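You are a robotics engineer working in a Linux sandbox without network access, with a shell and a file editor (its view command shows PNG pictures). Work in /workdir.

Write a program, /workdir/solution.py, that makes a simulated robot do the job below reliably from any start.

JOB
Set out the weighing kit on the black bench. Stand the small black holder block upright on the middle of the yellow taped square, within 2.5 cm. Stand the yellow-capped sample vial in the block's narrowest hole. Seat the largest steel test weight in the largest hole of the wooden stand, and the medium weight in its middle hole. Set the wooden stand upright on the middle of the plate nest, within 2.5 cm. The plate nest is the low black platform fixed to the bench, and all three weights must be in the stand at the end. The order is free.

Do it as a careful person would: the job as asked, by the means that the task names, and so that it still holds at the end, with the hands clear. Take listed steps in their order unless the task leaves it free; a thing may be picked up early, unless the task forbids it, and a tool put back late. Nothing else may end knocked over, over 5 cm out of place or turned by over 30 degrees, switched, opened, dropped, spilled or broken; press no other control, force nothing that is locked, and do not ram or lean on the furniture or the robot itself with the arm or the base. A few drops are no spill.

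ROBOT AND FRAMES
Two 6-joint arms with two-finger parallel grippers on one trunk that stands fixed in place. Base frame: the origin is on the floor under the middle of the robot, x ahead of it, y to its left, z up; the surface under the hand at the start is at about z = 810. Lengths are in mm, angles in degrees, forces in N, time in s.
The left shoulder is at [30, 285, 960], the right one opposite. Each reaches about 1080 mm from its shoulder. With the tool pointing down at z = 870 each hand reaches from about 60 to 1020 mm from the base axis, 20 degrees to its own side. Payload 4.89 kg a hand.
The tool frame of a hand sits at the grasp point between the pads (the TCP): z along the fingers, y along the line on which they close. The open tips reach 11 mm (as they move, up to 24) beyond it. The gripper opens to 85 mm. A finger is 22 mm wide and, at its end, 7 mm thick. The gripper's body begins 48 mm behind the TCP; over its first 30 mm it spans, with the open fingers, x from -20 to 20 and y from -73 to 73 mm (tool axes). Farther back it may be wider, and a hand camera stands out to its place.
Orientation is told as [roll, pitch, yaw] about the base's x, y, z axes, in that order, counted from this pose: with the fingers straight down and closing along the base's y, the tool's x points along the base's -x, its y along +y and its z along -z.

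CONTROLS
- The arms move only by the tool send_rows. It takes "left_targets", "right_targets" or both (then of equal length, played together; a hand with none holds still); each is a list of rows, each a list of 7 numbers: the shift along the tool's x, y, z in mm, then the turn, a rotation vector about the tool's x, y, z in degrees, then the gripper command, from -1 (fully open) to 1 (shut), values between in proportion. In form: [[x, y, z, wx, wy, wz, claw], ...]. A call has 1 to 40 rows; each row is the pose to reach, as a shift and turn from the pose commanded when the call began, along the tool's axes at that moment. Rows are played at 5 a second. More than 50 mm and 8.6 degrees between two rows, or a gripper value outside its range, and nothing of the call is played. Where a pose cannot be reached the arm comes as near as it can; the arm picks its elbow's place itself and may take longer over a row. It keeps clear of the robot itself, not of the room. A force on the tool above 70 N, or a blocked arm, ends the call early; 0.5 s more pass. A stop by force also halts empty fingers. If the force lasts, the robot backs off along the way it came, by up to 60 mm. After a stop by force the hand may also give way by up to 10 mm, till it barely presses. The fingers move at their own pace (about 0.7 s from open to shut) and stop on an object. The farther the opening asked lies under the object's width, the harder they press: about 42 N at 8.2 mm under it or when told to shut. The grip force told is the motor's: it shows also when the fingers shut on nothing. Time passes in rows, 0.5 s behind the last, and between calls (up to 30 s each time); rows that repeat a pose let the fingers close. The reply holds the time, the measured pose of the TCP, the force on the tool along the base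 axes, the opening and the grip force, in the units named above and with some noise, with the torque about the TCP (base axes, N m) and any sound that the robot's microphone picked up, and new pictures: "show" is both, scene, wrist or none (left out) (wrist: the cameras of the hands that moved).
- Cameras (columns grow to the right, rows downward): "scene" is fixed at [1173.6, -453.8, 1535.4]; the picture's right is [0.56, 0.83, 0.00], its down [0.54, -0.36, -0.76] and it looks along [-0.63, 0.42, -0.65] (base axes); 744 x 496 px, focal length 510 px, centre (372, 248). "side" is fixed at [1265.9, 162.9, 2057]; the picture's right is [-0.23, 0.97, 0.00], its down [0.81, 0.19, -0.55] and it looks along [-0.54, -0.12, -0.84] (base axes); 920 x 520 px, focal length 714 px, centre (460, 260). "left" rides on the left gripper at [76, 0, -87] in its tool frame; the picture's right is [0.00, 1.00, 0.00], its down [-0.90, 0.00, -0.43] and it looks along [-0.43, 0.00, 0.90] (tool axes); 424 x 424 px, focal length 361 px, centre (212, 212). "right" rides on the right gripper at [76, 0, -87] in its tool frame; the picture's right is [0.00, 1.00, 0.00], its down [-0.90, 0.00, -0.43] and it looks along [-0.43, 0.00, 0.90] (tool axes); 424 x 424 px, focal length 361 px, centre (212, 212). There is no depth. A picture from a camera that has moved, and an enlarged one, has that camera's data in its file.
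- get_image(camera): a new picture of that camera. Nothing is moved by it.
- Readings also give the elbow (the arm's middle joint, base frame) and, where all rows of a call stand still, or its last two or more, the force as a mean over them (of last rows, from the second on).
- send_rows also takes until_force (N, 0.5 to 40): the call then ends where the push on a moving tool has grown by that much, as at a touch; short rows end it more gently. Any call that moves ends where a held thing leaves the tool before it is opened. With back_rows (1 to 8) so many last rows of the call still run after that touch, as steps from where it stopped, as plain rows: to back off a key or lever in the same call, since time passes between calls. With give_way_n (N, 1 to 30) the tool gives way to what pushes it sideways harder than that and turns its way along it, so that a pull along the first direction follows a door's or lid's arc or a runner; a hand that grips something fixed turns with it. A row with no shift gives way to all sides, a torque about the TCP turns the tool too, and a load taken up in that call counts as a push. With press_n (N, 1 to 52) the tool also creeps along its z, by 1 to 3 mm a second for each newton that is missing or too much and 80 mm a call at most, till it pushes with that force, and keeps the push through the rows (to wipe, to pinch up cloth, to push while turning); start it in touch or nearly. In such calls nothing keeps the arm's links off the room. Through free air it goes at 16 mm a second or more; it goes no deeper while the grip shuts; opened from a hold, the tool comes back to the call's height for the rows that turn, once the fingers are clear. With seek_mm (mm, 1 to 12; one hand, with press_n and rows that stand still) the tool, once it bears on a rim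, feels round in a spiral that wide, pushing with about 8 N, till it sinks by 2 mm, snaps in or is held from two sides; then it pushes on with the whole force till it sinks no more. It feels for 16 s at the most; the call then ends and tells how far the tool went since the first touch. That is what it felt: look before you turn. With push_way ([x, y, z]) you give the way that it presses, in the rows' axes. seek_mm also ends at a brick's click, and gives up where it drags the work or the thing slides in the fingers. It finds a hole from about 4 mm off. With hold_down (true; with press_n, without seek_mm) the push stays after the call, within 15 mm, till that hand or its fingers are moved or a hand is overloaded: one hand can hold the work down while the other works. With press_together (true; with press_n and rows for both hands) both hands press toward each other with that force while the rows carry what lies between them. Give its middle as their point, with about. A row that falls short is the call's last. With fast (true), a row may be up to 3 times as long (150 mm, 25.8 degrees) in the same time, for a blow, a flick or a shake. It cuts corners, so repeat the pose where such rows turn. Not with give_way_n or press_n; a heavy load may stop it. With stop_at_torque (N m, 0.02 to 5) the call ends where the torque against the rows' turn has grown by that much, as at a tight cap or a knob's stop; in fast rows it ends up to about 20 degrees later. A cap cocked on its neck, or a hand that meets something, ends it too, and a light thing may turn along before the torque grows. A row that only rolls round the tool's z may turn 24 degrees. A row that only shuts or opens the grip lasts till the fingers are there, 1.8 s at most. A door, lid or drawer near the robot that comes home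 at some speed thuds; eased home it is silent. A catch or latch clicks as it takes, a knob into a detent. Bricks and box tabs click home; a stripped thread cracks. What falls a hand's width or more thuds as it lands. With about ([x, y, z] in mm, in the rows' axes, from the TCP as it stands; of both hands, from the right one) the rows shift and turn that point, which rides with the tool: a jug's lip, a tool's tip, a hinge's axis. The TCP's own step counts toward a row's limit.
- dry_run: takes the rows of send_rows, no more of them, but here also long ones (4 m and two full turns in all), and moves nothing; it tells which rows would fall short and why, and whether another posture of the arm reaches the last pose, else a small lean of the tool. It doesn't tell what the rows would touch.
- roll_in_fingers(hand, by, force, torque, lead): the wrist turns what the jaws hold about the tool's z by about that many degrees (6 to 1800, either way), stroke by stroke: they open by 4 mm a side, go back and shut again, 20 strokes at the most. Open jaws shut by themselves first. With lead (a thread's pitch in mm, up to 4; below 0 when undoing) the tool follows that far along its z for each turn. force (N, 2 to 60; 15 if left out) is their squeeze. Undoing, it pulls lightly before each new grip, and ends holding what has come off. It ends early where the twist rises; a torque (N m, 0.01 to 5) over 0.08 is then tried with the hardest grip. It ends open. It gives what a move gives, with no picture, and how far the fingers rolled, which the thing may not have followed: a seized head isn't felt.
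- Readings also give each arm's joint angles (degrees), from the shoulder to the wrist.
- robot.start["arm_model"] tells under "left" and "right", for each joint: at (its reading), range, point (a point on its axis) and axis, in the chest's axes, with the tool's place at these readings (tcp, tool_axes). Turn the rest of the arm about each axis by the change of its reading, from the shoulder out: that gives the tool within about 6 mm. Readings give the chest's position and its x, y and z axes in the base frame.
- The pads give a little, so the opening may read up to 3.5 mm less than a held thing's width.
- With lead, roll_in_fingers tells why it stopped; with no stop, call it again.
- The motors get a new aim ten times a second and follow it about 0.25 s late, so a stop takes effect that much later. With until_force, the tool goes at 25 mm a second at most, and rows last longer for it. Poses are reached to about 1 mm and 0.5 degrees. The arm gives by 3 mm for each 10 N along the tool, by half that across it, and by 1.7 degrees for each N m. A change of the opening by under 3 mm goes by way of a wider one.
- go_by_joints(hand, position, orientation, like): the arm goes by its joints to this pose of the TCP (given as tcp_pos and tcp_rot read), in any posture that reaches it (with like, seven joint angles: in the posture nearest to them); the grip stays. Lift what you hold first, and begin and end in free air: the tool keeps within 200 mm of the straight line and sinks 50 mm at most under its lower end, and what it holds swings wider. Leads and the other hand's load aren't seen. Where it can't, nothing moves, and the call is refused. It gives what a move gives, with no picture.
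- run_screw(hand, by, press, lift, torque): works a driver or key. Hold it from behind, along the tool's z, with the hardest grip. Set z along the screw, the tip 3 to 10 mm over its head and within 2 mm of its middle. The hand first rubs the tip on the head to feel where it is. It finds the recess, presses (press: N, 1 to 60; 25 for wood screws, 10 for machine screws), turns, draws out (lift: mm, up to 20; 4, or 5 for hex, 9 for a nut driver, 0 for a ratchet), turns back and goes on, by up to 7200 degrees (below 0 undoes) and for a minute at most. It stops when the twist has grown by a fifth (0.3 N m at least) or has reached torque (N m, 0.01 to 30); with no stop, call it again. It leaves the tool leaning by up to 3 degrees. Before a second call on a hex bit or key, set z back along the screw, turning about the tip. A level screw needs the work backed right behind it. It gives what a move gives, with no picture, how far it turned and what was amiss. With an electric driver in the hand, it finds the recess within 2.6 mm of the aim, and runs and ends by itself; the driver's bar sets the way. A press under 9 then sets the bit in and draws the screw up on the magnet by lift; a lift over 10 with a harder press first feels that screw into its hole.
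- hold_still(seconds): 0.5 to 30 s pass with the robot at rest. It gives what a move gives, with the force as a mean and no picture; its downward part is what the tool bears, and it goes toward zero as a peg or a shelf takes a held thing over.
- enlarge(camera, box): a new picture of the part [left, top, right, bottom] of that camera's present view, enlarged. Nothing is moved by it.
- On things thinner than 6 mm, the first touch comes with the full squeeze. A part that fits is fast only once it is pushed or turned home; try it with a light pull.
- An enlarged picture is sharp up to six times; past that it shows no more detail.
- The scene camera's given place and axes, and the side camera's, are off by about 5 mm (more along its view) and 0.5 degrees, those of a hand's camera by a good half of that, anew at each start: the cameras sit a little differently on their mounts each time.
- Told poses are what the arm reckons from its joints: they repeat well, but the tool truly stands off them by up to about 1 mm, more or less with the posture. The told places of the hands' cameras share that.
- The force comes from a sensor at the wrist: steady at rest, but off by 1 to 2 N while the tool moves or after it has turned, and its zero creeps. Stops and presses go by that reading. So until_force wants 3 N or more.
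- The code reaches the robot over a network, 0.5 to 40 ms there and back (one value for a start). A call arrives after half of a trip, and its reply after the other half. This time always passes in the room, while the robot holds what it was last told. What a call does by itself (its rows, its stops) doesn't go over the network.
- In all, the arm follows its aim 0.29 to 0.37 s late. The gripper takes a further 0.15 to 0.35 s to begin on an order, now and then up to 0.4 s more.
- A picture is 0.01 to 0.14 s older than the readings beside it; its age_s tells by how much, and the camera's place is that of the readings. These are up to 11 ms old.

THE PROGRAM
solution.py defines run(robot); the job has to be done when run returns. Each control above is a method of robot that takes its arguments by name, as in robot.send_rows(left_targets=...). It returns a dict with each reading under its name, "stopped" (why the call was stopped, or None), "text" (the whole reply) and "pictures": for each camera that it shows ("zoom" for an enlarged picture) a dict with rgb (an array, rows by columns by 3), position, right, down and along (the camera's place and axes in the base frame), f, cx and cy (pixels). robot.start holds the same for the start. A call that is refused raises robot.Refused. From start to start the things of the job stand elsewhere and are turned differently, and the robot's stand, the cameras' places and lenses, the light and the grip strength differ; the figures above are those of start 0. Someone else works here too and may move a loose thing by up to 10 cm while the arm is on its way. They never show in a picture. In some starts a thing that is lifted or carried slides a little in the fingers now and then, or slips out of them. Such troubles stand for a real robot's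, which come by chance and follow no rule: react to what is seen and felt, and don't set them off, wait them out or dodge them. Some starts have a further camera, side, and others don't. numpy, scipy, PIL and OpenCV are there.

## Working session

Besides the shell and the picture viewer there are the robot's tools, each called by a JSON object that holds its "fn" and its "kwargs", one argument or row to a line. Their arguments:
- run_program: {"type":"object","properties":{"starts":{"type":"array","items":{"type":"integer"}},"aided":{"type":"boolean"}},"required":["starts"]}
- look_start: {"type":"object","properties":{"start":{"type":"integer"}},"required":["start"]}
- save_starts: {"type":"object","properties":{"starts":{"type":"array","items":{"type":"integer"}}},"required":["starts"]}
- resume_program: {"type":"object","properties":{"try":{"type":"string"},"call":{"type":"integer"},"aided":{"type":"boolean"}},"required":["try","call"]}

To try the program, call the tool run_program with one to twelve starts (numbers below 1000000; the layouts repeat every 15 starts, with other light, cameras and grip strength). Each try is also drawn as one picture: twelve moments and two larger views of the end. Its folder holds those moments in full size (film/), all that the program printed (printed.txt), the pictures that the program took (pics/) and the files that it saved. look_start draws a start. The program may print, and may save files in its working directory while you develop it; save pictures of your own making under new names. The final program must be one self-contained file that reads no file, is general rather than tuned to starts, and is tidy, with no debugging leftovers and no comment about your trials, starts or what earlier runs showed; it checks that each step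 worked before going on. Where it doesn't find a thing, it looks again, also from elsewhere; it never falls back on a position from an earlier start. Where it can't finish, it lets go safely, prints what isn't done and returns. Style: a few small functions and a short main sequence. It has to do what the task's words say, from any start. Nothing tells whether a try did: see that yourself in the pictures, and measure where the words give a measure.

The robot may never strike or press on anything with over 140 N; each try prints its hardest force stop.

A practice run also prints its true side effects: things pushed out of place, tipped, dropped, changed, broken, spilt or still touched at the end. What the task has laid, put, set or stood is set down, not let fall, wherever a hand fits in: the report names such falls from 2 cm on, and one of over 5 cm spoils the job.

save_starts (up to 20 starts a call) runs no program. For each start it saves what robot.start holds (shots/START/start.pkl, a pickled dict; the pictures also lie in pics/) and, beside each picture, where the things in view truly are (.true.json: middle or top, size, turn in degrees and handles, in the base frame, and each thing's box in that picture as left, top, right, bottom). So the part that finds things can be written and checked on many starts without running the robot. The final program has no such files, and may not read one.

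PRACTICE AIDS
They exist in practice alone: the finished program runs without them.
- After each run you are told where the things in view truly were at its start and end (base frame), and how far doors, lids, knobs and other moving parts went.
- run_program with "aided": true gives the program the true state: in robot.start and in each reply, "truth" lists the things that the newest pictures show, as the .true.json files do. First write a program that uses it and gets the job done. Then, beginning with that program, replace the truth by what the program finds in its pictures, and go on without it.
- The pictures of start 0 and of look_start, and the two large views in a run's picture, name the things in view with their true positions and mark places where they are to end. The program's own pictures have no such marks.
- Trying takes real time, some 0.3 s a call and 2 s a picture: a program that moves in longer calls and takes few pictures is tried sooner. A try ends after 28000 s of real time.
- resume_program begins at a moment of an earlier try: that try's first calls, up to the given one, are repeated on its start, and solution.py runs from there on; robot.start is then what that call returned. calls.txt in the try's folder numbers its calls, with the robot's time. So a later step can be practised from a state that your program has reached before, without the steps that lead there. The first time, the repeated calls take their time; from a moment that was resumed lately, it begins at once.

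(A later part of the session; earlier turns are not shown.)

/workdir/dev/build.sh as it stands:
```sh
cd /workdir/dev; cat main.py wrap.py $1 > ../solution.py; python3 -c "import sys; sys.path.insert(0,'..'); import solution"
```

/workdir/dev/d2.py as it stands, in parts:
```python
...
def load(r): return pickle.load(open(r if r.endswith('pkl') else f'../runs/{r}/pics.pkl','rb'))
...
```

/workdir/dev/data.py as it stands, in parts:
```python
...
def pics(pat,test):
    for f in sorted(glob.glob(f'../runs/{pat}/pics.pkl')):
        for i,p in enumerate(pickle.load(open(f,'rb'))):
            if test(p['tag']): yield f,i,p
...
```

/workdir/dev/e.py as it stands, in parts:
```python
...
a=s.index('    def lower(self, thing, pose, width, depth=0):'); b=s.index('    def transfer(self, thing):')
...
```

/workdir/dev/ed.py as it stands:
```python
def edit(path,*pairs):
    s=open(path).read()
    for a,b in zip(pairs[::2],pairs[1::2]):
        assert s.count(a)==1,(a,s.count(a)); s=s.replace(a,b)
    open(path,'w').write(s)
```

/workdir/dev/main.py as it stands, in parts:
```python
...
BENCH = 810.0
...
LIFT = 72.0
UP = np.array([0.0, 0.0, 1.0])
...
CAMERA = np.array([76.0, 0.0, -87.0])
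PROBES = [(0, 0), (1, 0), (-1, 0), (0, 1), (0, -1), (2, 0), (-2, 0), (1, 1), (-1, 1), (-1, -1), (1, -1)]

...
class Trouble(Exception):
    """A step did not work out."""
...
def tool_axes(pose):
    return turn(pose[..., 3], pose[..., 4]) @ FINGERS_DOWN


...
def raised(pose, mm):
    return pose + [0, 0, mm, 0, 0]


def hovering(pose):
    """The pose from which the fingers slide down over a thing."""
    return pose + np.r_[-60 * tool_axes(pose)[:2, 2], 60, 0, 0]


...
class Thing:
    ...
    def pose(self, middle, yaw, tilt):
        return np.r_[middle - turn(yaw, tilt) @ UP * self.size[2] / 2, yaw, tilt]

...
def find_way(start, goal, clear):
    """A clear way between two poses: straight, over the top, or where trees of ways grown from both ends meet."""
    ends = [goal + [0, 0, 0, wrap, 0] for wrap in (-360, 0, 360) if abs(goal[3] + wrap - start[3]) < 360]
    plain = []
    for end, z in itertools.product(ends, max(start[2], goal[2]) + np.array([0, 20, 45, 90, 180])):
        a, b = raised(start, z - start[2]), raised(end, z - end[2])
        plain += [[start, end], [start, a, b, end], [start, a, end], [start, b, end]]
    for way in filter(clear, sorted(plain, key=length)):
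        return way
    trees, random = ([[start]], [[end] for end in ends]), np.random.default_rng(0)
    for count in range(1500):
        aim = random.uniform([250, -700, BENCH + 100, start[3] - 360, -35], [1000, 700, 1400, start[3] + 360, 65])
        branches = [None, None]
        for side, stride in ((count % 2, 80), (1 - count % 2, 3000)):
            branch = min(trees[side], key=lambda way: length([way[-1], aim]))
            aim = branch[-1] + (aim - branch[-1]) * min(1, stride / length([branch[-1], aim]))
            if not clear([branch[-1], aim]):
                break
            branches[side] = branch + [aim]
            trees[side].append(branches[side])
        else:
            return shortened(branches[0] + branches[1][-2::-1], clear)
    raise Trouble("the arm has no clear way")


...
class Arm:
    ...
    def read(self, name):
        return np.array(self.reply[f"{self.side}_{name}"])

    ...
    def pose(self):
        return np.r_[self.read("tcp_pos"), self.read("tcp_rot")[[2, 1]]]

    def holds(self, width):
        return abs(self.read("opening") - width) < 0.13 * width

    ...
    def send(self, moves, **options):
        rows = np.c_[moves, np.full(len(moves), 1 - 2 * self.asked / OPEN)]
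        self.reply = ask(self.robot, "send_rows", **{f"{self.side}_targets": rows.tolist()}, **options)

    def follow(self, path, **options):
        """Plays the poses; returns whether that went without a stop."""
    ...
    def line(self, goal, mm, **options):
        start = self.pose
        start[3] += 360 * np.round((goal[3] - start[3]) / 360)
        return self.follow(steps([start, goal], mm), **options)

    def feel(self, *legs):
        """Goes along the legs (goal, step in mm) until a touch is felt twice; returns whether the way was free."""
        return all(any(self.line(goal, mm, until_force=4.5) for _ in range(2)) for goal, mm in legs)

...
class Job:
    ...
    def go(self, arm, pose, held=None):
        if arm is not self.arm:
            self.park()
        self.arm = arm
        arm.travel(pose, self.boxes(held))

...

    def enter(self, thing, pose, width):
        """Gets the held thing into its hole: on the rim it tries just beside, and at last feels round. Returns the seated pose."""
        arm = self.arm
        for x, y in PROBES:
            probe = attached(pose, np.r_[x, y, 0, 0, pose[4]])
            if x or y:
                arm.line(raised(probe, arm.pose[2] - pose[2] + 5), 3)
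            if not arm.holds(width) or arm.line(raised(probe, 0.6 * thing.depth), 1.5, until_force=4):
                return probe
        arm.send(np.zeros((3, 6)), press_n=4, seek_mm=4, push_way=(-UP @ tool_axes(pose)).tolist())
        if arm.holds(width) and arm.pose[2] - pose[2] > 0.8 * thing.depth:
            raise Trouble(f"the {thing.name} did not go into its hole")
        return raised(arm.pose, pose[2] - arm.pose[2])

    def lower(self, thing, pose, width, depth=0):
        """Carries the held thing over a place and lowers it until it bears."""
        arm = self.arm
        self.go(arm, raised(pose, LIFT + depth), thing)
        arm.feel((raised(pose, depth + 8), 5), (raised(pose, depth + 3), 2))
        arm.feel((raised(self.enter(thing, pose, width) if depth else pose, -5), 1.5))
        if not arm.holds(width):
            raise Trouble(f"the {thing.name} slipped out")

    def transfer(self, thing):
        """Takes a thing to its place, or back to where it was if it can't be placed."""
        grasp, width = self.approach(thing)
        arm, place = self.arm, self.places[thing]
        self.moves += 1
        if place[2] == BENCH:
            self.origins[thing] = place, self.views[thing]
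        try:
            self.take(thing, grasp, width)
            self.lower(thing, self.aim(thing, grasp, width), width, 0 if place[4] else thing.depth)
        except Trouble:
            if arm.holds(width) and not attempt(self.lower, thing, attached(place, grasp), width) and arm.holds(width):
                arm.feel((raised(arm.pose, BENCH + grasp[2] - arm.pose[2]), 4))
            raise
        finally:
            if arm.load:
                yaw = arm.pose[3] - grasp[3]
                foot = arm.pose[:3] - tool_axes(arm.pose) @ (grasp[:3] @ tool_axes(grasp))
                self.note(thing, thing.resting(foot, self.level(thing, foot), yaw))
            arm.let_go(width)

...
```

```bash
cd /workdir; cat dev/sheet.py; python3 - <<'EOF'
import pickle, numpy as np
from PIL import Image
ims=[]
for run in ['017_start9','017_start3','017_start13']:
    P=pickle.load(open(f'runs/{run}/pics.pkl','rb'))
    for p in P:
        if 13<p['opening']<16 and p['tag']=='full':
            print(run,p['n'],p['pose'],p['T']['sample vial'], p['T']['vial holder block'], p['T'].get('holder block narrow hole'))
            ims.append(np.array(Image.fromarray(p['rgb']).resize((636,636))))
Image.fromarray(np.hstack(ims)).save('dev/a.png')
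EOF
sed -n 262,290p runs/017_start9/calls.txt | cut -c1-200
```

```text
import pickle,numpy as np,cv2,sys
from PIL import Image
def sheet(ims,labels,out,cols=4,size=318):
    T=[]
    for im,l in zip(ims,labels):
        t=cv2.resize(np.ascontiguousarray(im),(size,size),interpolation=cv2.INTER_AREA if im.shape[0]>size else cv2.INTER_CUBIC); cv2.putText(t,str(l),(3,13),0,.42,(0,255,0),1); T.append(t)
    T+= [T[0]*0]*(-len(T)%cols)
    Image.fromarray(np.vstack([np.hstack(T[i:i+cols]) for i in range(0,len(T),cols)])).save(out)
if __name__=='__main__':
    P=pickle.load(open(f'/workdir/runs/{sys.argv[1]}/pics.pkl','rb'))
    idx=eval(sys.argv[2]) if len(sys.argv)>2 else range(len(P))
    idx=[i for i in idx if i<len(P)]
    sheet([P[i]['rgb'] for i in idx],[f"{i} {P[i].get('tag','')}" for i in idx],'/workdir/dev/a.png',*map(int,sys.argv[3:]))
017_start9 261 [448.2 -11.9 977.    0.  -29.8] {'name': 'sample vial', 'centre': [460.0, -12.0, 947.0], 'size': [15.0, 15.0, 46.0], 'yaw': -132.0, 'tilt': 0, 'foot_top_z': [924.0, 970.0]} {'name': 'vial holder block', 'centre': [492.0, -12.0, 836.0], 'size': [46.0, 51.0, 53.0], 'yaw': 30.0, 'tilt': 0, 'foot_top_z': [810.0, 863.0]} {'name': 'holder block narrow hole', 'top': [475.0, -6.0, 835.0], 'size': [16.0, 16.0], 'yaw': 30.0}
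017_start3 185 [5.135e+02 3.940e+01 9.845e+02 5.000e-01 0.000e+00] {'name': 'sample vial', 'centre': [514.0, 39.0, 956.0], 'size': [15.0, 15.0, 46.0], 'yaw': -64.0, 'tilt': 0, 'foot_top_z': [933.0, 979.0]} {'name': 'vial holder block', 'centre': [493.0, 40.0, 836.0], 'size': [46.0, 51.0, 53.0], 'yaw': -135.0, 'tilt': 0, 'foot_top_z': [810.0, 863.0]} {'name': 'holder block narrow hole', 'top': [512.0, 39.0, 835.0], 'size': [16.0, 16.0], 'yaw': -135.0}
017_start13 192 [ 5.127e+02 -1.040e+01  9.834e+02  3.000e-01  2.000e-01] {'name': 'sample vial', 'centre': [513.0, -11.0, 955.0], 'size': [15.0, 15.0, 46.0], 'yaw': -18.0, 'tilt': 0, 'foot_top_z': [932.0, 978.0]} {'name': 'vial holder block', 'centre': [493.0, -9.0, 836.0], 'size': [46.0, 51.0, 53.0], 'yaw': 135.0, 'tilt': 0, 'foot_top_z': [810.0, 863.0]} {'name': 'holder block narrow hole', 'top': [492.0, -27.0, 835.0], 'size': [16.0, 16.0], 'yaw': 135.0}
262 412.7 s enlarge
263 414.0 s send_rows
264 417.5 s send_rows
265 418.9 s send_rows
266 420.6 s send_rows
267 421.9 s send_rows
268 423.8 s send_rows
269 425.0 s send_rows
270 426.8 s send_rows
271 428.1 s send_rows
272 430.0 s send_rows
273 431.2 s send_rows
274 433.0 s send_rows
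275 434.2 s send_rows
276 436.2 s send_rows
277 437.6 s send_rows
278 439.4 s send_rows
279 440.6 s send_rows
280 442.5 s send_rows
281 443.8 s send_rows
282 445.6 s send_rows
283 446.8 s send_rows
284 448.7 s send_rows
285 449.9 s send_rows
286 451.8 s send_rows
287 462.6 s send_rows
288 463.9 s send_rows
289 465.2 s send_rows
290 466.6 s send_rows
```

View /workdir/dev/a.png

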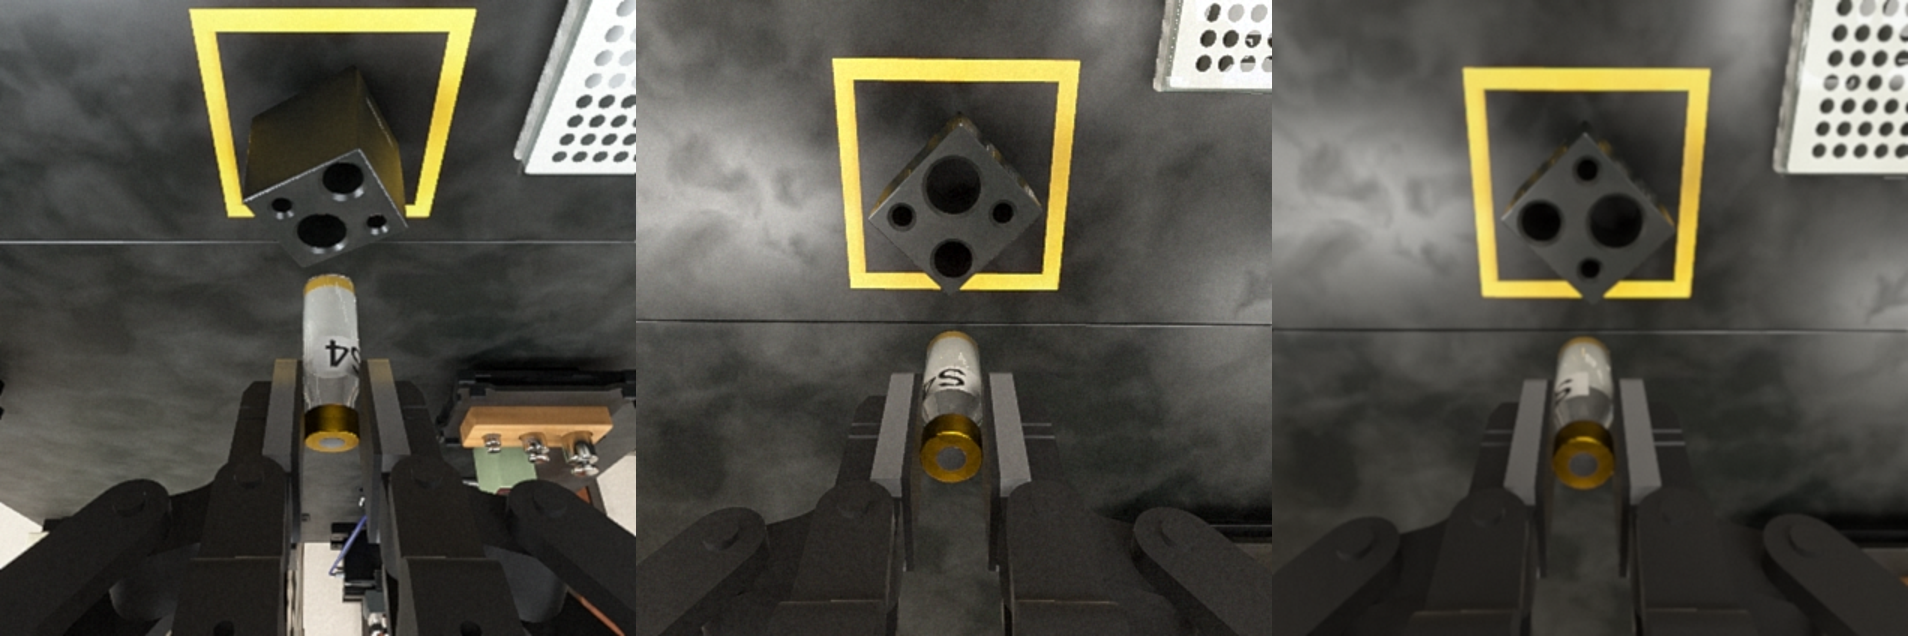

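```bash
cd /workdir/dev; cat > probe.py <<'EOF'

def run(robot):
    arm = Arm(robot, 'right'); arm.asked = 6
    p0 = arm.pose; print(p0)
    def tr():
        return [(t['name'][-6:], t.get('centre', t.get('top')), t.get('tilt')) for t in arm.reply.get('truth') or [] if t['name'] in ('sample vial', 'holder block narrow hole')]
    for x, y in [(0,0),(1,0),(2,0),(3,0),(4,0),(4,1),(4,2),(3,3),(2,3),(1,3),(0,2),(0,1),(-3,1),(2,-4),(1,1),(1,2),(2,2),(3,2),(3,1),(2,1)]:
        p = p0 + [x, y, 0, 0, 0]
        arm.line(raised(arm.pose, p[2] - arm.pose[2] + 1), 3)
        arm.line(raised(p, 1), 3)
        f0, t0 = arm.read('wrist_force'), arm.read('ft_torque')
        ok = arm.line(raised(p, -12), 1.5, until_force=4)
        f, t = arm.read('wrist_force') - f0, arm.read('ft_torque') - t0
        r = np.array([12.2, 0, -53.7]); m = 1000 * t - np.cross(r, f)
        print((x, y), ok, (arm.pose - p0)[:3], f, 1000 * t, 'contact', np.array([-m[1], m[0]]) / f[2], tr())
        arm.send(np.zeros((3, 6)))
        f, t = arm.read('wrist_force') - f0, arm.read('ft_torque') - t0; m = 1000 * t - np.cross(r, f)
        print('      still', f, 1000 * t, 'contact', np.array([-m[1], m[0]]) / f[2])
EOF
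sh build.sh probe.py
```

```text
(no output)
```

{"fn": "resume_program", "kwargs": {
  "try": "017_start9",
  "call": 265,
  "aided": true
}}

```text
start 9: the program ran to its end; ended at 526 s after 80 calls; force stops 0; side effects: sample is still touched; picture: runs/018_start9/film.png
truly, at the start (base frame, mm): vial holder block middle [900.0, -156.0, 836.0], turned 11.0 degrees; yellow taped square top [492.0, -10.0, 810.0], turned -90.0 degrees; sample vial middle [623.0, -288.0, 833.0], turned -132.0 degrees; holder block narrow hole top [885.0, -145.0, 835.0], turned 11.0 degrees; hundred gram test weight middle [473.0, -110.0, 829.0], turned 95.0 degrees; 100 gram hole of the stand top [357.0, 25.0, 816.0], turned -90.0 degrees; fifty gram test weight middle [379.0, 199.0, 825.0], turned -115.0 degrees; 50 gram hole of the stand top [357.0, -10.0, 816.0], turned -90.0 degrees; test weight stand middle [357.0, -7.0, 818.0], turned -90.0 degrees; plate nest top [735.0, 153.0, 839.0], turned -90.0 degrees; microplate lid middle [463.0, 140.0, 823.0], turned -90.0 degrees; sample vial middle [506.0, 320.0, 836.0], turned -71.0 degrees; microplate middle [463.0, 140.0, 817.0], turned -90.0 degrees; front clamp jaw middle [830.0, 163.0, 925.0], slid to -1.1 (shut -1.0, open 3.0); vial rack middle [476.0, 310.0, 824.0], turned -90.0 degrees; glass vial middle [851.0, 163.0, 962.0], turned -60.0 degrees
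truly, at the end (base frame, mm): vial holder block middle [493.0, -12.0, 836.0], turned 30.0 degrees; yellow taped square top [492.0, -10.0, 810.0], turned -90.0 degrees; sample vial middle [475.0, -6.0, 886.0], turned -131.0 degrees; holder block narrow hole top [475.0, -7.0, 835.0], turned 30.0 degrees; hundred gram test weight middle [737.0, 184.0, 864.0], turned 129.0 degrees; 100 gram hole of the stand top [737.0, 185.0, 845.0], turned -90.0 degrees; fifty gram test weight middle [737.0, 151.0, 860.0], turned -28.0 degrees; 50 gram hole of the stand top [737.0, 150.0, 845.0], turned -90.0 degrees; test weight stand middle [737.0, 153.0, 847.0], turned -90.0 degrees; plate nest top [735.0, 153.0, 839.0], turned -90.0 degrees; microplate lid middle [463.0, 140.0, 823.0], turned -90.0 degrees; microplate middle [463.0, 140.0, 817.0], turned -90.0 degrees; twenty gram test weight middle [737.0, 119.0, 856.0], turned -90.0 degrees; vial rack middle [476.0, 310.0, 824.0], turned -90.0 degrees; sample vial middle [506.0, 320.0, 836.0], turned -71.0 degrees; sample vial middle [446.0, 360.0, 836.0], turned -104.0 degrees
truly, parts that move: front clamp jaw slides from -1 (shut) to 3 (open) mm: -1.1 at the start, -1.1 to -1.1 on the way, -1.1 at the end; rear clamp jaw slides from -1 (shut) to 3 (open) mm: -1.1 at the start, -1.1 to -1.1 on the way, -1.1 at the end; emergency stop slides from 0 (shut) to 6 (open) mm: 0 at the start, 0 to 0 on the way, 0 at the end
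red in divide
  print('      still', f, 1000 * t, 'contact', np.array([-m[1], m[0]]) / f[2])
      still [0.4 1.4 0. ] [-160.   60.  -80.] contact [-inf -inf]
solution.py:945: RuntimeWarning: divide by zero encountered in divide
  print((x, y), ok, (arm.pose - p0)[:3], f, 1000 * t, 'contact', np.array([-m[1], m[0]]) / f[2], tr())
(2, -4) False [ 1.7 -3.9 -2.8] [-0.4 -0.1  0. ] [  50. -110.   20.] contact [inf inf] [('e vial', [475.0, -11.0, 886.0], 1), ('w hole', [475.0, -7.0, 835.0], None), ('e vial', [506.0, 320.0, 836.0], 0), ('e vial', [446.0, 360.0, 836.0], 0)]
      still [ 0.4 -0.1 -0.7] [ 50. -40.  10.] contact [-38.7 -79.1]
(1, 1) False [ 1.2  1.2 -3.1] [0.1 0.1 2.2] [-30.  90. -30.] contact [-55.5 -16.1] [('e vial', [475.0, -6.0, 886.0], 1), ('w hole', [475.0, -7.0, 835.0], None), ('e vial', [506.0, 320.0, 836.0], 0), ('e vial', [446.0, 360.0, 836.0], 0)]
      still [-0.1 -0.1  1.7] [  0.  80. -30.] contact [-56.1   3.2]
(1, 2) False [ 0.7  1.9 -2.9] [ 0.8 -0.5  1.7] [70. 90. 90.] contact [-90.4  57. ] [('e vial', [474.0, -5.0, 886.0], 2), ('w hole', [475.0, -7.0, 835.0], None), ('e vial', [506.0, 320.0, 836.0], 0), ('e vial', [446.0, 360.0, 836.0], 0)]
      still [ 0.6 -0.6  1.8] [ 80. 110.  90.] contact [-91.2  62.3]
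(2, 2) False [ 2.2  1.5 -3. ] [0.8 0.  0.2] [ 40.  50. -20.] contact [-477.  200.] [('e vial', [475.0, -6.0, 886.0], 1), ('w hole', [475.0, -7.0, 835.0], None), ('e vial', [506.0, 320.0, 836.0], 0), ('e vial', [446.0, 360.0, 836.0], 0)]
      still [ 0.7  0.1 -0.3] [ 20.  60. -30.] contact [313.1 -48.8]
(3, 2) False [ 2.9  2.  -2.6] [-0.5  0.9  0.6] [-100.  -80.  -60.] contact [ 165.9 -247.2] [('e vial', [476.0, -5.0, 886.0], 2), ('w hole', [475.0, -7.0, 835.0], None), ('e vial', [506.0, 320.0, 836.0], 0), ('e vial', [446.0, 360.0, 836.0], 0)]
      still [-0.3  0.9 -0.1] [-120.  -60.  -80.] contact [-773.3 1683.3]
(3, 1) False [ 3.   1.2 -2.9] [ 1.7 -1.2  0.1] [180. 130. 110.] contact [-2225.1  2444.4] [('e vial', [476.0, -6.0, 886.0], 1), ('w hole', [475.0, -7.0, 835.0], None), ('e vial', [506.0, 320.0, 836.0], 0), ('e vial', [446.0, 360.0, 836.0], 0)]
      still [ 1.3 -1.1 -0.1] [140.  80. 100.] contact [ 1485.9 -1990.7]
(2, 1) False [ 2.2  0.8 -3.1] [-0.5 -0.1  0.5] [-40. -90.   0.] contact [221.5 -69.3] [('e vial', [475.0, -6.0, 886.0], 2), ('w hole', [475.0, -7.0, 835.0], None), ('e vial', [506.0, 320.0, 836.0], 0), ('e vial', [446.0, 360.0, 836.0], 0)]
      still [-0.3  0.2 -0.1] [-80. -80. -10.] contact [-973.3  907.4]
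```

```bash
cd /workdir; grep -v "Warning\|print(" runs/018_start9/printed.txt | sed "s/, ('e vial', \[506.*//; s/contact \[[^]]*\]//" | tr -s ' ' | cut -c1-170 | head -30
```

```text
[461.6 -7.3 919.4 -0.2 -29.6]
(0, 0) False [ 0.3 0. -3. ] [-0.2 0.3 2.5] [-20. 80. 10.] [('e vial', [473.0, -7.0, 886.0], 1), ('w hole', [475.0, -6.0, 835.0], None)
 still [0. 0.2 1.9] [-30. 120. 0.] 
(1, 0) False [ 1.1 -0.2 -3. ] [-0.7 -0.8 0.6] [ 100. -130. 70.] [('e vial', [474.0, -8.0, 886.0], 1), ('w hole', [475.0, -6.0, 835.0], None)
 still [-0.4 -0.6 0.1] [ 80. -80. 70.] 
(2, 0) True [ 2.9 -0.1 -12.2] [0.5 0.5 0.9] [-70. 140. -40.] [('e vial', [476.0, -7.0, 877.0], 1), ('w hole', [475.0, -7.0, 835.0], None)
 still [0.3 0.5 0.6] [-80. 90. -30.] 
(3, 0) False [ 3. 0.3 -3.4] [-0.1 0.1 -0.6] [-60. -60. 0.] [('e vial', [476.0, -7.0, 886.0], 1), ('w hole', [475.0, -7.0, 835.0], None)
 still [0.1 0. 0.2] [-40. 20. 10.] 
(4, 0) False [ 4.4 0.1 -2.8] [ 0.1 0.6 -0.4] [-40. -40. -20.] [('e vial', [477.0, -7.0, 886.0], 1), ('w hole', [475.0, -7.0, 835.0], None)
 still [ 0.1 0.7 -0.3] [-60. -30. -40.] 
(4, 1) False [ 4.3 1.1 -2.7] [-0.9 1. 0.5] [-120. -100. -50.] [('e vial', [477.0, -6.0, 886.0], 1), ('w hole', [475.0, -7.0, 835.0], None)
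 still [-0.8 0.2 0.2] [-50. -80. -10.] 
(4, 2) False [ 3.8 2.3 -2.7] [ 1.9 -0.4 0.6] [ 40. 230. 40.] [('e vial', [477.0, -5.0, 886.0], 1), ('w hole', [475.0, -7.0, 835.0], None)
 still [ 1.2 -0.5 0.3] [ 50. 150. 40.] 
(3, 3) False [ 3.5 3.2 -2.8] [-0.8 0.3 0.9] [-20. -50. -10.] [('e vial', [477.0, -4.0, 886.0], 1), ('w hole', [475.0, -7.0, 835.0], None)
 still [-0.8 0.6 0.5] [-70. -60. -20.] 
(2, 3) False [ 1.7 3.1 -2.9] [-1. 1.1 -0.3] [-140. -230. -20.] [('e vial', [475.0, -4.0, 886.0], 1), ('w hole', [475.0, -7.0, 835.0], None)
 still [-1.2 0.8 -0.3] [-100. -210. -10.] 
(1, 3) False [ 0.8 2.6 -3.1] [1.2 0.5 1.5] [-60. 150. -50.] [('e vial', [474.0, -5.0, 886.0], 1), ('w hole', [475.0, -7.0, 835.0], None)
 still [1.2 0.4 1.1] [-60. 150. -60.] 
(0, 2) False [-0.1 2.4 -2.9] [-1.3 -0.4 0.5] [ 20. -140. 20.] [('e vial', [473.0, -5.0, 886.0], 1), ('w hole', [475.0, -7.0, 835.0], None)
 still [-1.2 -0.6 -0.5] [ 50. -240. 20.] 
(0, 1) False [-0.7 0.9 -2.8] [0.8 0.6 2.7] [-80. 180. -30.] [('e vial', [472.0, -6.0, 886.0], 1), ('w hole', [475.0, -7.0, 835.0], None)
 still [0.7 0. 2.4] [-10. 180. 0.] 
(-3, 1) False [-2.7 1.3 -3. ] [-0.1 0.9 0.3] [-100. -30. -40.] [('e vial', [470.0, -6.0, 886.0], 1), ('w hole', [475.0, -7.0, 835.0], None)
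 still [0.4 1.4 0. ] [-160. 60. -80.] 
(2, -4) False [ 1.7 -3.9 -2.8] [-0.4 -0.1 0. ] [ 50. -110. 20.] [('e vial', [475.0, -11.0, 886.0], 1), ('w hole', [475.0, -7.0, 835.0], None)
 still [ 0.4 -0.1 -0.7] [ 50. -40. 10.] 
(1, 1) False [ 1.2 1.2 -3.1] [0.1 0.1 2.2] [-30. 90. -30.] [('e vial', [475.0, -6.0, 886.0], 1), ('w hole', [475.0, -7.0, 835.0], None)
```

```bash
cd /workdir/dev; cat > probe.py <<'EOF'

def run(robot):
    arm = Arm(robot, 'right'); arm.asked = 6
    p0 = arm.pose; print(p0)
    def T(n):
        return [t for t in arm.reply['truth'] if t['name'] == n][0]
    def tr():
        return T('sample vial')['centre'], T('sample vial')['tilt'], T('holder block narrow hole')['top'][:2]
    angles = np.sqrt(np.arange(140) * 4.0)
    spiral = 0.13 * angles[:, None] * np.c_[np.cos(angles), np.sin(angles), np.zeros((len(angles), 3))]
    centre = p0 + [2.5, 0, 0, 0, 0]
    for x, y in [(-2,0),(0,1.5),(1.5,0),(0,-2),(1,1),(-1.5,1.5),(2,-1)]:
        p = centre + [x, y, 0, 0, 0]
        arm.line(raised(arm.pose, p[2] - arm.pose[2] + 1), 3)
        arm.line(raised(p, 1), 3)
        ok = arm.line(raised(p, -12), 1.5, until_force=4)
        print((x, y), ok, (arm.pose - p0)[:3], tr())
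        if ok: continue
        z0 = arm.pose[2]
        for i in range(0, 130, 8):
            moves = np.c_[(spiral[i + 1:i + 9] - spiral[i])[:, :3] @ tool_axes(p), np.zeros((8, 3))]
            arm.send(moves, press_n=2.5, push_way=(-UP @ tool_axes(p)).tolist())
            print('   ', i, (arm.pose - p)[:3], arm.read('wrist_force'), tr(), arm.reply['stopped'], arm.reply['time_s'])
            if arm.pose[2] < z0 - 2.5: break
        ok = arm.line(raised(arm.pose, p[2] - arm.pose[2] - 14), 1.5, until_force=4)
        print('  ->', ok, (arm.pose - p0)[:3], tr())
        if ok: centre[:2] = arm.pose[:2]
    print(' ' * 3000)
EOF
sh build.sh probe.py
```

```text
(no output)
```

{"fn": "resume_program", "kwargs": {
  "try": "017_start9",
  "call": 265,
  "aided": true
}}

```text
start 9: the program ran to its end; ended at 568 s after 75 calls; force stops 0; side effects: sample is still touched; picture: runs/019_start9/film.png
truly, at the start (base frame, mm): vial holder block middle [900.0, -156.0, 836.0], turned 11.0 degrees; yellow taped square top [492.0, -10.0, 810.0], turned -90.0 degrees; sample vial middle [623.0, -288.0, 833.0], turned -132.0 degrees; holder block narrow hole top [885.0, -145.0, 835.0], turned 11.0 degrees; hundred gram test weight middle [473.0, -110.0, 829.0], turned 95.0 degrees; 100 gram hole of the stand top [357.0, 25.0, 816.0], turned -90.0 degrees; fifty gram test weight middle [379.0, 199.0, 825.0], turned -115.0 degrees; 50 gram hole of the stand top [357.0, -10.0, 816.0], turned -90.0 degrees; test weight stand middle [357.0, -7.0, 818.0], turned -90.0 degrees; plate nest top [735.0, 153.0, 839.0], turned -90.0 degrees; microplate lid middle [463.0, 140.0, 823.0], turned -90.0 degrees; sample vial middle [506.0, 320.0, 836.0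], turned -71.0 degrees; microplate middle [463.0, 140.0, 817.0], turned -90.0 degrees; front clamp jaw middle [830.0, 163.0, 925.0], slid to -1.1 (shut -1.0, open 3.0); vial rack middle [476.0, 310.0, 824.0], turned -90.0 degrees; glass vial middle [851.0, 163.0, 962.0], turned -60.0 degrees
truly, at the end (base frame, mm): vial holder block middle [496.0, -9.0, 837.0], turned 33.0 degrees; yellow taped square top [492.0, -10.0, 810.0], turned -90.0 degrees; sample vial middle [476.0, -5.0, 876.0], turned -131.0 degrees; holder block narrow hole top [479.0, -5.0, 835.0], turned 33.0 degrees; hundred gram test weight middle [737.0, 184.0, 864.0], turned 129.0 degrees; 100 gram hole of the stand top [737.0, 185.0, 845.0], turned -90.0 degrees; fifty gram test weight middle [737.0, 151.0, 860.0], turned -28.0 degrees; 50 gram hole of the stand top [737.0, 150.0, 845.0], turned -90.0 degrees; test weight stand middle [737.0, 153.0, 847.0], turned -90.0 degrees; plate nest top [735.0, 153.0, 839.0], turned -90.0 degrees; microplate lid middle [463.0, 140.0, 823.0], turned -90.0 degrees; microplate middle [463.0, 140.0, 817.0], turned -90.0 degrees; twenty gram test weight middle [737.0, 119.0, 856.0], turned -90.0 degrees; vial rack middle [476.0, 310.0, 824.0], turned -90.0 degrees; sample vial middle [506.0, 320.0, 836.0], turned -71.0 degrees; sample vial middle [446.0, 360.0, 836.0], turned -104.0 degrees
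truly, parts that move: front clamp jaw slides from -1 (shut) to 3 (open) mm: -1.1 at the start, -1.1 to -1.1 on the way, -1.1 at the end
```

```bash
cd /workdir; cat runs/019_start9/printed.txt | tr -s ' ' | sed 's/\.0//g' | cut -c1-150
```

```text
[461.6 -7.3 919.4 -0.2 -29.6]
(-2, 0) False [ 0.6 0.1 -3. ] ([474, -7, 886], 1, [475, -6])
 0 [ 0.9 0.1 -3.1] [0.3 0.1 1.4] ([474, -8, 886], 1, [475, -7]) None 424.9
 8 [ 0.3 0.8 -3. ] [ 0.3 -0.2 1.2] ([474, -7, 886], 1, [475, -7]) None 427.1
 16 [-0.9 0.3 -3. ] [-0.3 0.2 3. ] ([473, -7, 886], 1, [475, -7]) None 429.4
 24 [ 0.7 -1.6 -2.8] [-0.5 0.8 3.3] ([474, -9, 886], 1, [476, -7]) None 431.6
 32 [ 1.6 0.1 -3.1] [0.5 0.7 1.3] ([475, -8, 886], 1, [476, -7]) None 433.9
 40 [ 0.8 1.7 -2.9] [ 0.3 -0.5 2.6] ([474, -6, 886], 1, [475, -6]) None 436.1
 48 [-1.7 1.5 -3. ] [0. 0. 1.3] ([472, -6, 886], 1, [473, -6]) None 438.4
 56 [-2. -0.6 -3. ] [-0.3 1.1 1.4] ([472, -8, 886], 1, [474, -6]) None 440.6
 64 [-0.9 -2.1 -3. ] [-0.6 -0.1 3.4] ([473, -9, 886], 1, [474, -8]) None 442.9
 72 [ 1.4 -1.7 -3. ] [-0.1 0.7 1. ] ([475, -9, 886], 2, [475, -8]) None 445.1
 80 [ 2.8 -0.1 -3.5] [ 0.1 0. -0.3] ([476, -8, 886], 2, [475, -8]) None 447.4
 88 [ 2.1 1.6 -7.6] [ 0.3 -0.5 1.1] ([475, -6, 881], 2, [475, -7]) None 449.6
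 -> True [ 2.3 1.9 -13.7] ([475, -6, 875], 2, [475, -7])
(0, 1.5) False [ 2.3 4. -2.6] ([476, -3, 886], 1, [475, -6])
 0 [-0.2 -0.3 -2.7] [-0.3 0.4 2.7] ([475, -4, 886], 1, [475, -6]) None 458.4
 8 [ 0.2 0.9 -3. ] [0.4 0.6 3.1] ([476, -3, 886], 1, [475, -6]) None 460.7
 16 [-1.8 -0.6 -3.1] [-0.2 0.9 3.2] ([474, -5, 886], 1, [475, -6]) None 462.9
 24 [ 0.4 -1.7 -3.4] [0. 0.5 0. ] ([476, -6, 886], 1, [475, -6]) None 465.2
 32 [ 1.6 -0.1 -10.1] [ 0.1 -0.1 0.7] ([477, -4, 879], 1, [476, -4]) None 467.4
 -> True [ 4. 3.5 -13.3] ([477, -4, 875], 1, [476, -4])
(1.5, 0) False [ 6.1 3.9 -2.9] ([479, -3, 886], 1, [476, -4])
 0 [ 0.1 -0.3 -2.8] [-0.3 0.5 2.5] ([479, -4, 886], 1, [476, -4]) None 475.8
 8 [ 0.1 0.7 -2.9] [-0.3 -1.6 3. ] ([479, -3, 886], 1, [477, -4]) None 478
 16 [-0.9 0.5 -3.1] [-0.3 -0.6 2.4] ([478, -4, 886], 1, [477, -4]) None 480.2
 24 [ 0.8 -1. -9.5] [-0.3 -1.2 0.6] ([479, -5, 880], 1, [478, -5]) None 482.5
 -> True [ 6.3 2.7 -13.6] ([479, -5, 875], 1, [479, -5])
(0, -2) False [ 6.1 0.3 -2.8] ([479, -7, 886], 1, [479, -4])
 0 [ 0.2 -0.7 -2.8] [ 0.1 -0.7 1.3] ([480, -7, 886], 1, [479, -5]) None 490.8
 8 [-0.9 0.1 -2.9] [ 0.8 -0.4 0.7] ([479, -7, 886], 0, [479, -5]) None 493.1
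 16 [-1.3 -1.1 -2.8] [-0.7 -0.8 0.9] ([478, -8, 886], 0, [478, -5]) None 495.3
 24 [ 0.1 -2. -2.8] [-0.3 -0.8 3.2] ([480, -9, 886], 0, [478, -5]) None 497.6
 32 [ 1. -0.5 -2.8] [-0.2 0.2 1.1] ([481, -7, 886], 0, [478, -5]) None 499.8
 40 [ 0.5 1. -3. ] [ 0.4 -1.2 2.7] ([480, -6, 886], 0, [478, -5]) None 502.1
 48 [-2.1 0.9 -4.3] [ 0.4 -0.6 0.5] ([478, -6, 885], 0, [478, -5]) None 504.3
 56 [ -2.1 -1. -10.7] [ 0. -0.7 0.1] ([477, -8, 878], 0, [477, -7]) None 506.5
 -> True [ 4. -0.3 -13.6] ([477, -8, 875], 0, [477, -7])
(1, 1) False [ 4.5 0.8 -3. ] ([478, -6, 886], 1, [477, -7])
 0 [ 0.6 -0.1 -2.8] [-0.1 -0.4 2.3] ([479, -7, 886], 1, [478, -7]) None 514.8
 8 [-0.3 1.4 -3.2] [ 0.3 -0.4 2.3] ([478, -5, 886], 1, [478, -6]) None 517.1
 16 [-1.4 0.6 -3.4] [-0.2 0.5 2.8] ([477, -6, 886], 3, [478, -6]) None 519.3
 24 [-0.2 -0.8 -3.2] [-1.1 -0.1 2.4] ([479, -7, 886], 3, [479, -6]) None 521.6
 32 [ 1.6 0.6 -3.3] [ 0. -1.2 2.4] ([481, -6, 886], 3, [481, -5]) None 523.8
 40 [ 0.7 1.9 -3.5] [ 0.2 -1.3 2.2] ([480, -4, 886], 3, [480, -5]) None 526.1
 48 [-1.6 2. -3.9] [-0.3 -0.4 1.8] ([478, -4, 885], 6, [480, -4]) None 528.3
 56 [-2.5 -0.3 -7.5] [ 0. -0.3 -0.7] ([477, -7, 881], 8, [480, -5]) None 530.5
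 -> True [ 2.5 0.7 -13.4] ([478, -7, 876], 8, [480, -6])
(-1.5, 1.5) False [ 1.1 2. -2.4] ([476, -5, 886], 8, [480, -6])
 0 [ 0.5 -0.4 -2.6] [ 0.3 -0.2 3.3] ([477, -5, 886], 8, [480, -5]) None 539.2
 8 [-0.5 0.9 -2.9] [ 0.8 -0.5 0.7] ([475, -4, 886], 8, [479, -3]) None 541.4
 16 [-0.7 -0.4 -5.2] [-0.4 -0.1 0.7] ([475, -5, 884], 8, [478, -4]) None 543.7
 -> True [ 0.4 1.8 -13.2] ([475, -5, 876], 8, [477, -4])
(2, -1) False [ 1.8 0.6 -3.3] ([477, -6, 886], 8, [478, -6])
 0 [-0.8 0. -3.5] [-0.1 0.8 2.3] ([477, -6, 886], 8, [478, -6]) None 552.7
 8 [-0.3 0.9 -3.9] [ 1.1 -0.5 3.3] ([477, -5, 885], 8, [478, -5]) None 555
 16 [-1.6 0.3 -4. ] [ 0.6 -0.1 2.9] ([476, -6, 885], 8, [478, -5]) None 557.2
 24 [-0.2 -1.3 -4.1] [-0.6 -0.3 2.2] ([477, -7, 885], 8, [479, -6]) None 559.5
 32 [ 1. -0.3 -4.1] [-0.7 -0.1 2.6] ([479, -6, 885], 8, [480, -6]) None 561.7
 40 [-0.1 2. -4. ] [-0.3 -0.2 0.9] ([477, -4, 885], 8, [480, -4]) None 564
 48 [-2.1 1.1 -6.6] [0.6 0.2 0.4] ([476, -5, 883], 9, [479, -4]) None 566.2
 -> False [ 0.5 1.8 -12.8] ([476, -5, 876], 9, [479, -5])
 
```

```bash
cd /workdir/dev; cat > e.py <<'EOF'
from ed import edit
s=open('main.py').read()
a=s.index('    def enter(self, thing, pose, width):'); b=s.index('    def transfer(self, thing):')
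edit('main.py', s[a:b], '''    def enter(self, thing, pose, width):
        """Gets the held thing into its hole: on the rim it taps round about, then slides round lightly. Returns the seated pose."""
        arm = self.arm
        for probe in pose + SPIRAL[:45:3]:
            arm.line(at_height(probe, arm.pose[2] + 3), 3)
            if not arm.holds(width) or arm.line(raised(probe, 0.6 * thing.depth), 1.5, until_force=4):
                return probe
        for arc in np.split(SPIRAL, 25):
            arm.follow(at_height(pose, arm.pose[2]) + arc, press_n=2.5, push_way=(-UP @ tool_axes(pose)).tolist())
            if not arm.holds(width) or arm.pose[2] - pose[2] < thing.depth - 4:
                break
        return at_height(arm.pose, pose[2])

    def lower(self, thing, pose, width, depth=0):
        """Carries the held thing over a place and lowers it until it bears."""
        arm = self.arm
        self.go(arm, raised(pose, LIFT + depth), thing)
        arm.feel((raised(pose, depth + 8), 5), (raised(pose, depth + 3), 2))
        arm.feel((raised(self.enter(thing, pose, width) if depth else pose, -5), 1.5))
        if not arm.holds(width):
            raise Trouble(f"the {thing.name} slipped out")
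        if depth and arm.pose[2] - pose[2] > 0.8 * depth:
            raise Trouble(f"the {thing.name} did not go into its hole")

''',
'''arm.feel((raised(arm.pose, BENCH + grasp[2] - arm.pose[2]), 4))''', '''arm.feel((at_height(arm.pose, BENCH + grasp[2]), 4))''',
'''PROBES = [(0, 0), (1, 0), (-1, 0), (0, 1), (0, -1), (2, 0), (-2, 0), (1, 1), (-1, 1), (-1, -1), (1, -1)]''',
'''SPIRAL = np.array([0.13 * angle * np.r_[np.cos(angle), np.sin(angle), 0, 0, 0] for angle in 2 * np.sqrt(np.arange(200))])''',
'''def hovering(pose):''', '''def at_height(pose, z):
    return raised(pose, z - pose[2])


def hovering(pose):''',
'''a, b = raised(start, z - start[2]), raised(end, z - end[2])''', '''a, b = at_height(start, z), at_height(end, z)''')
EOF
python3 e.py; sh build.sh
```

```text
(no output)
```

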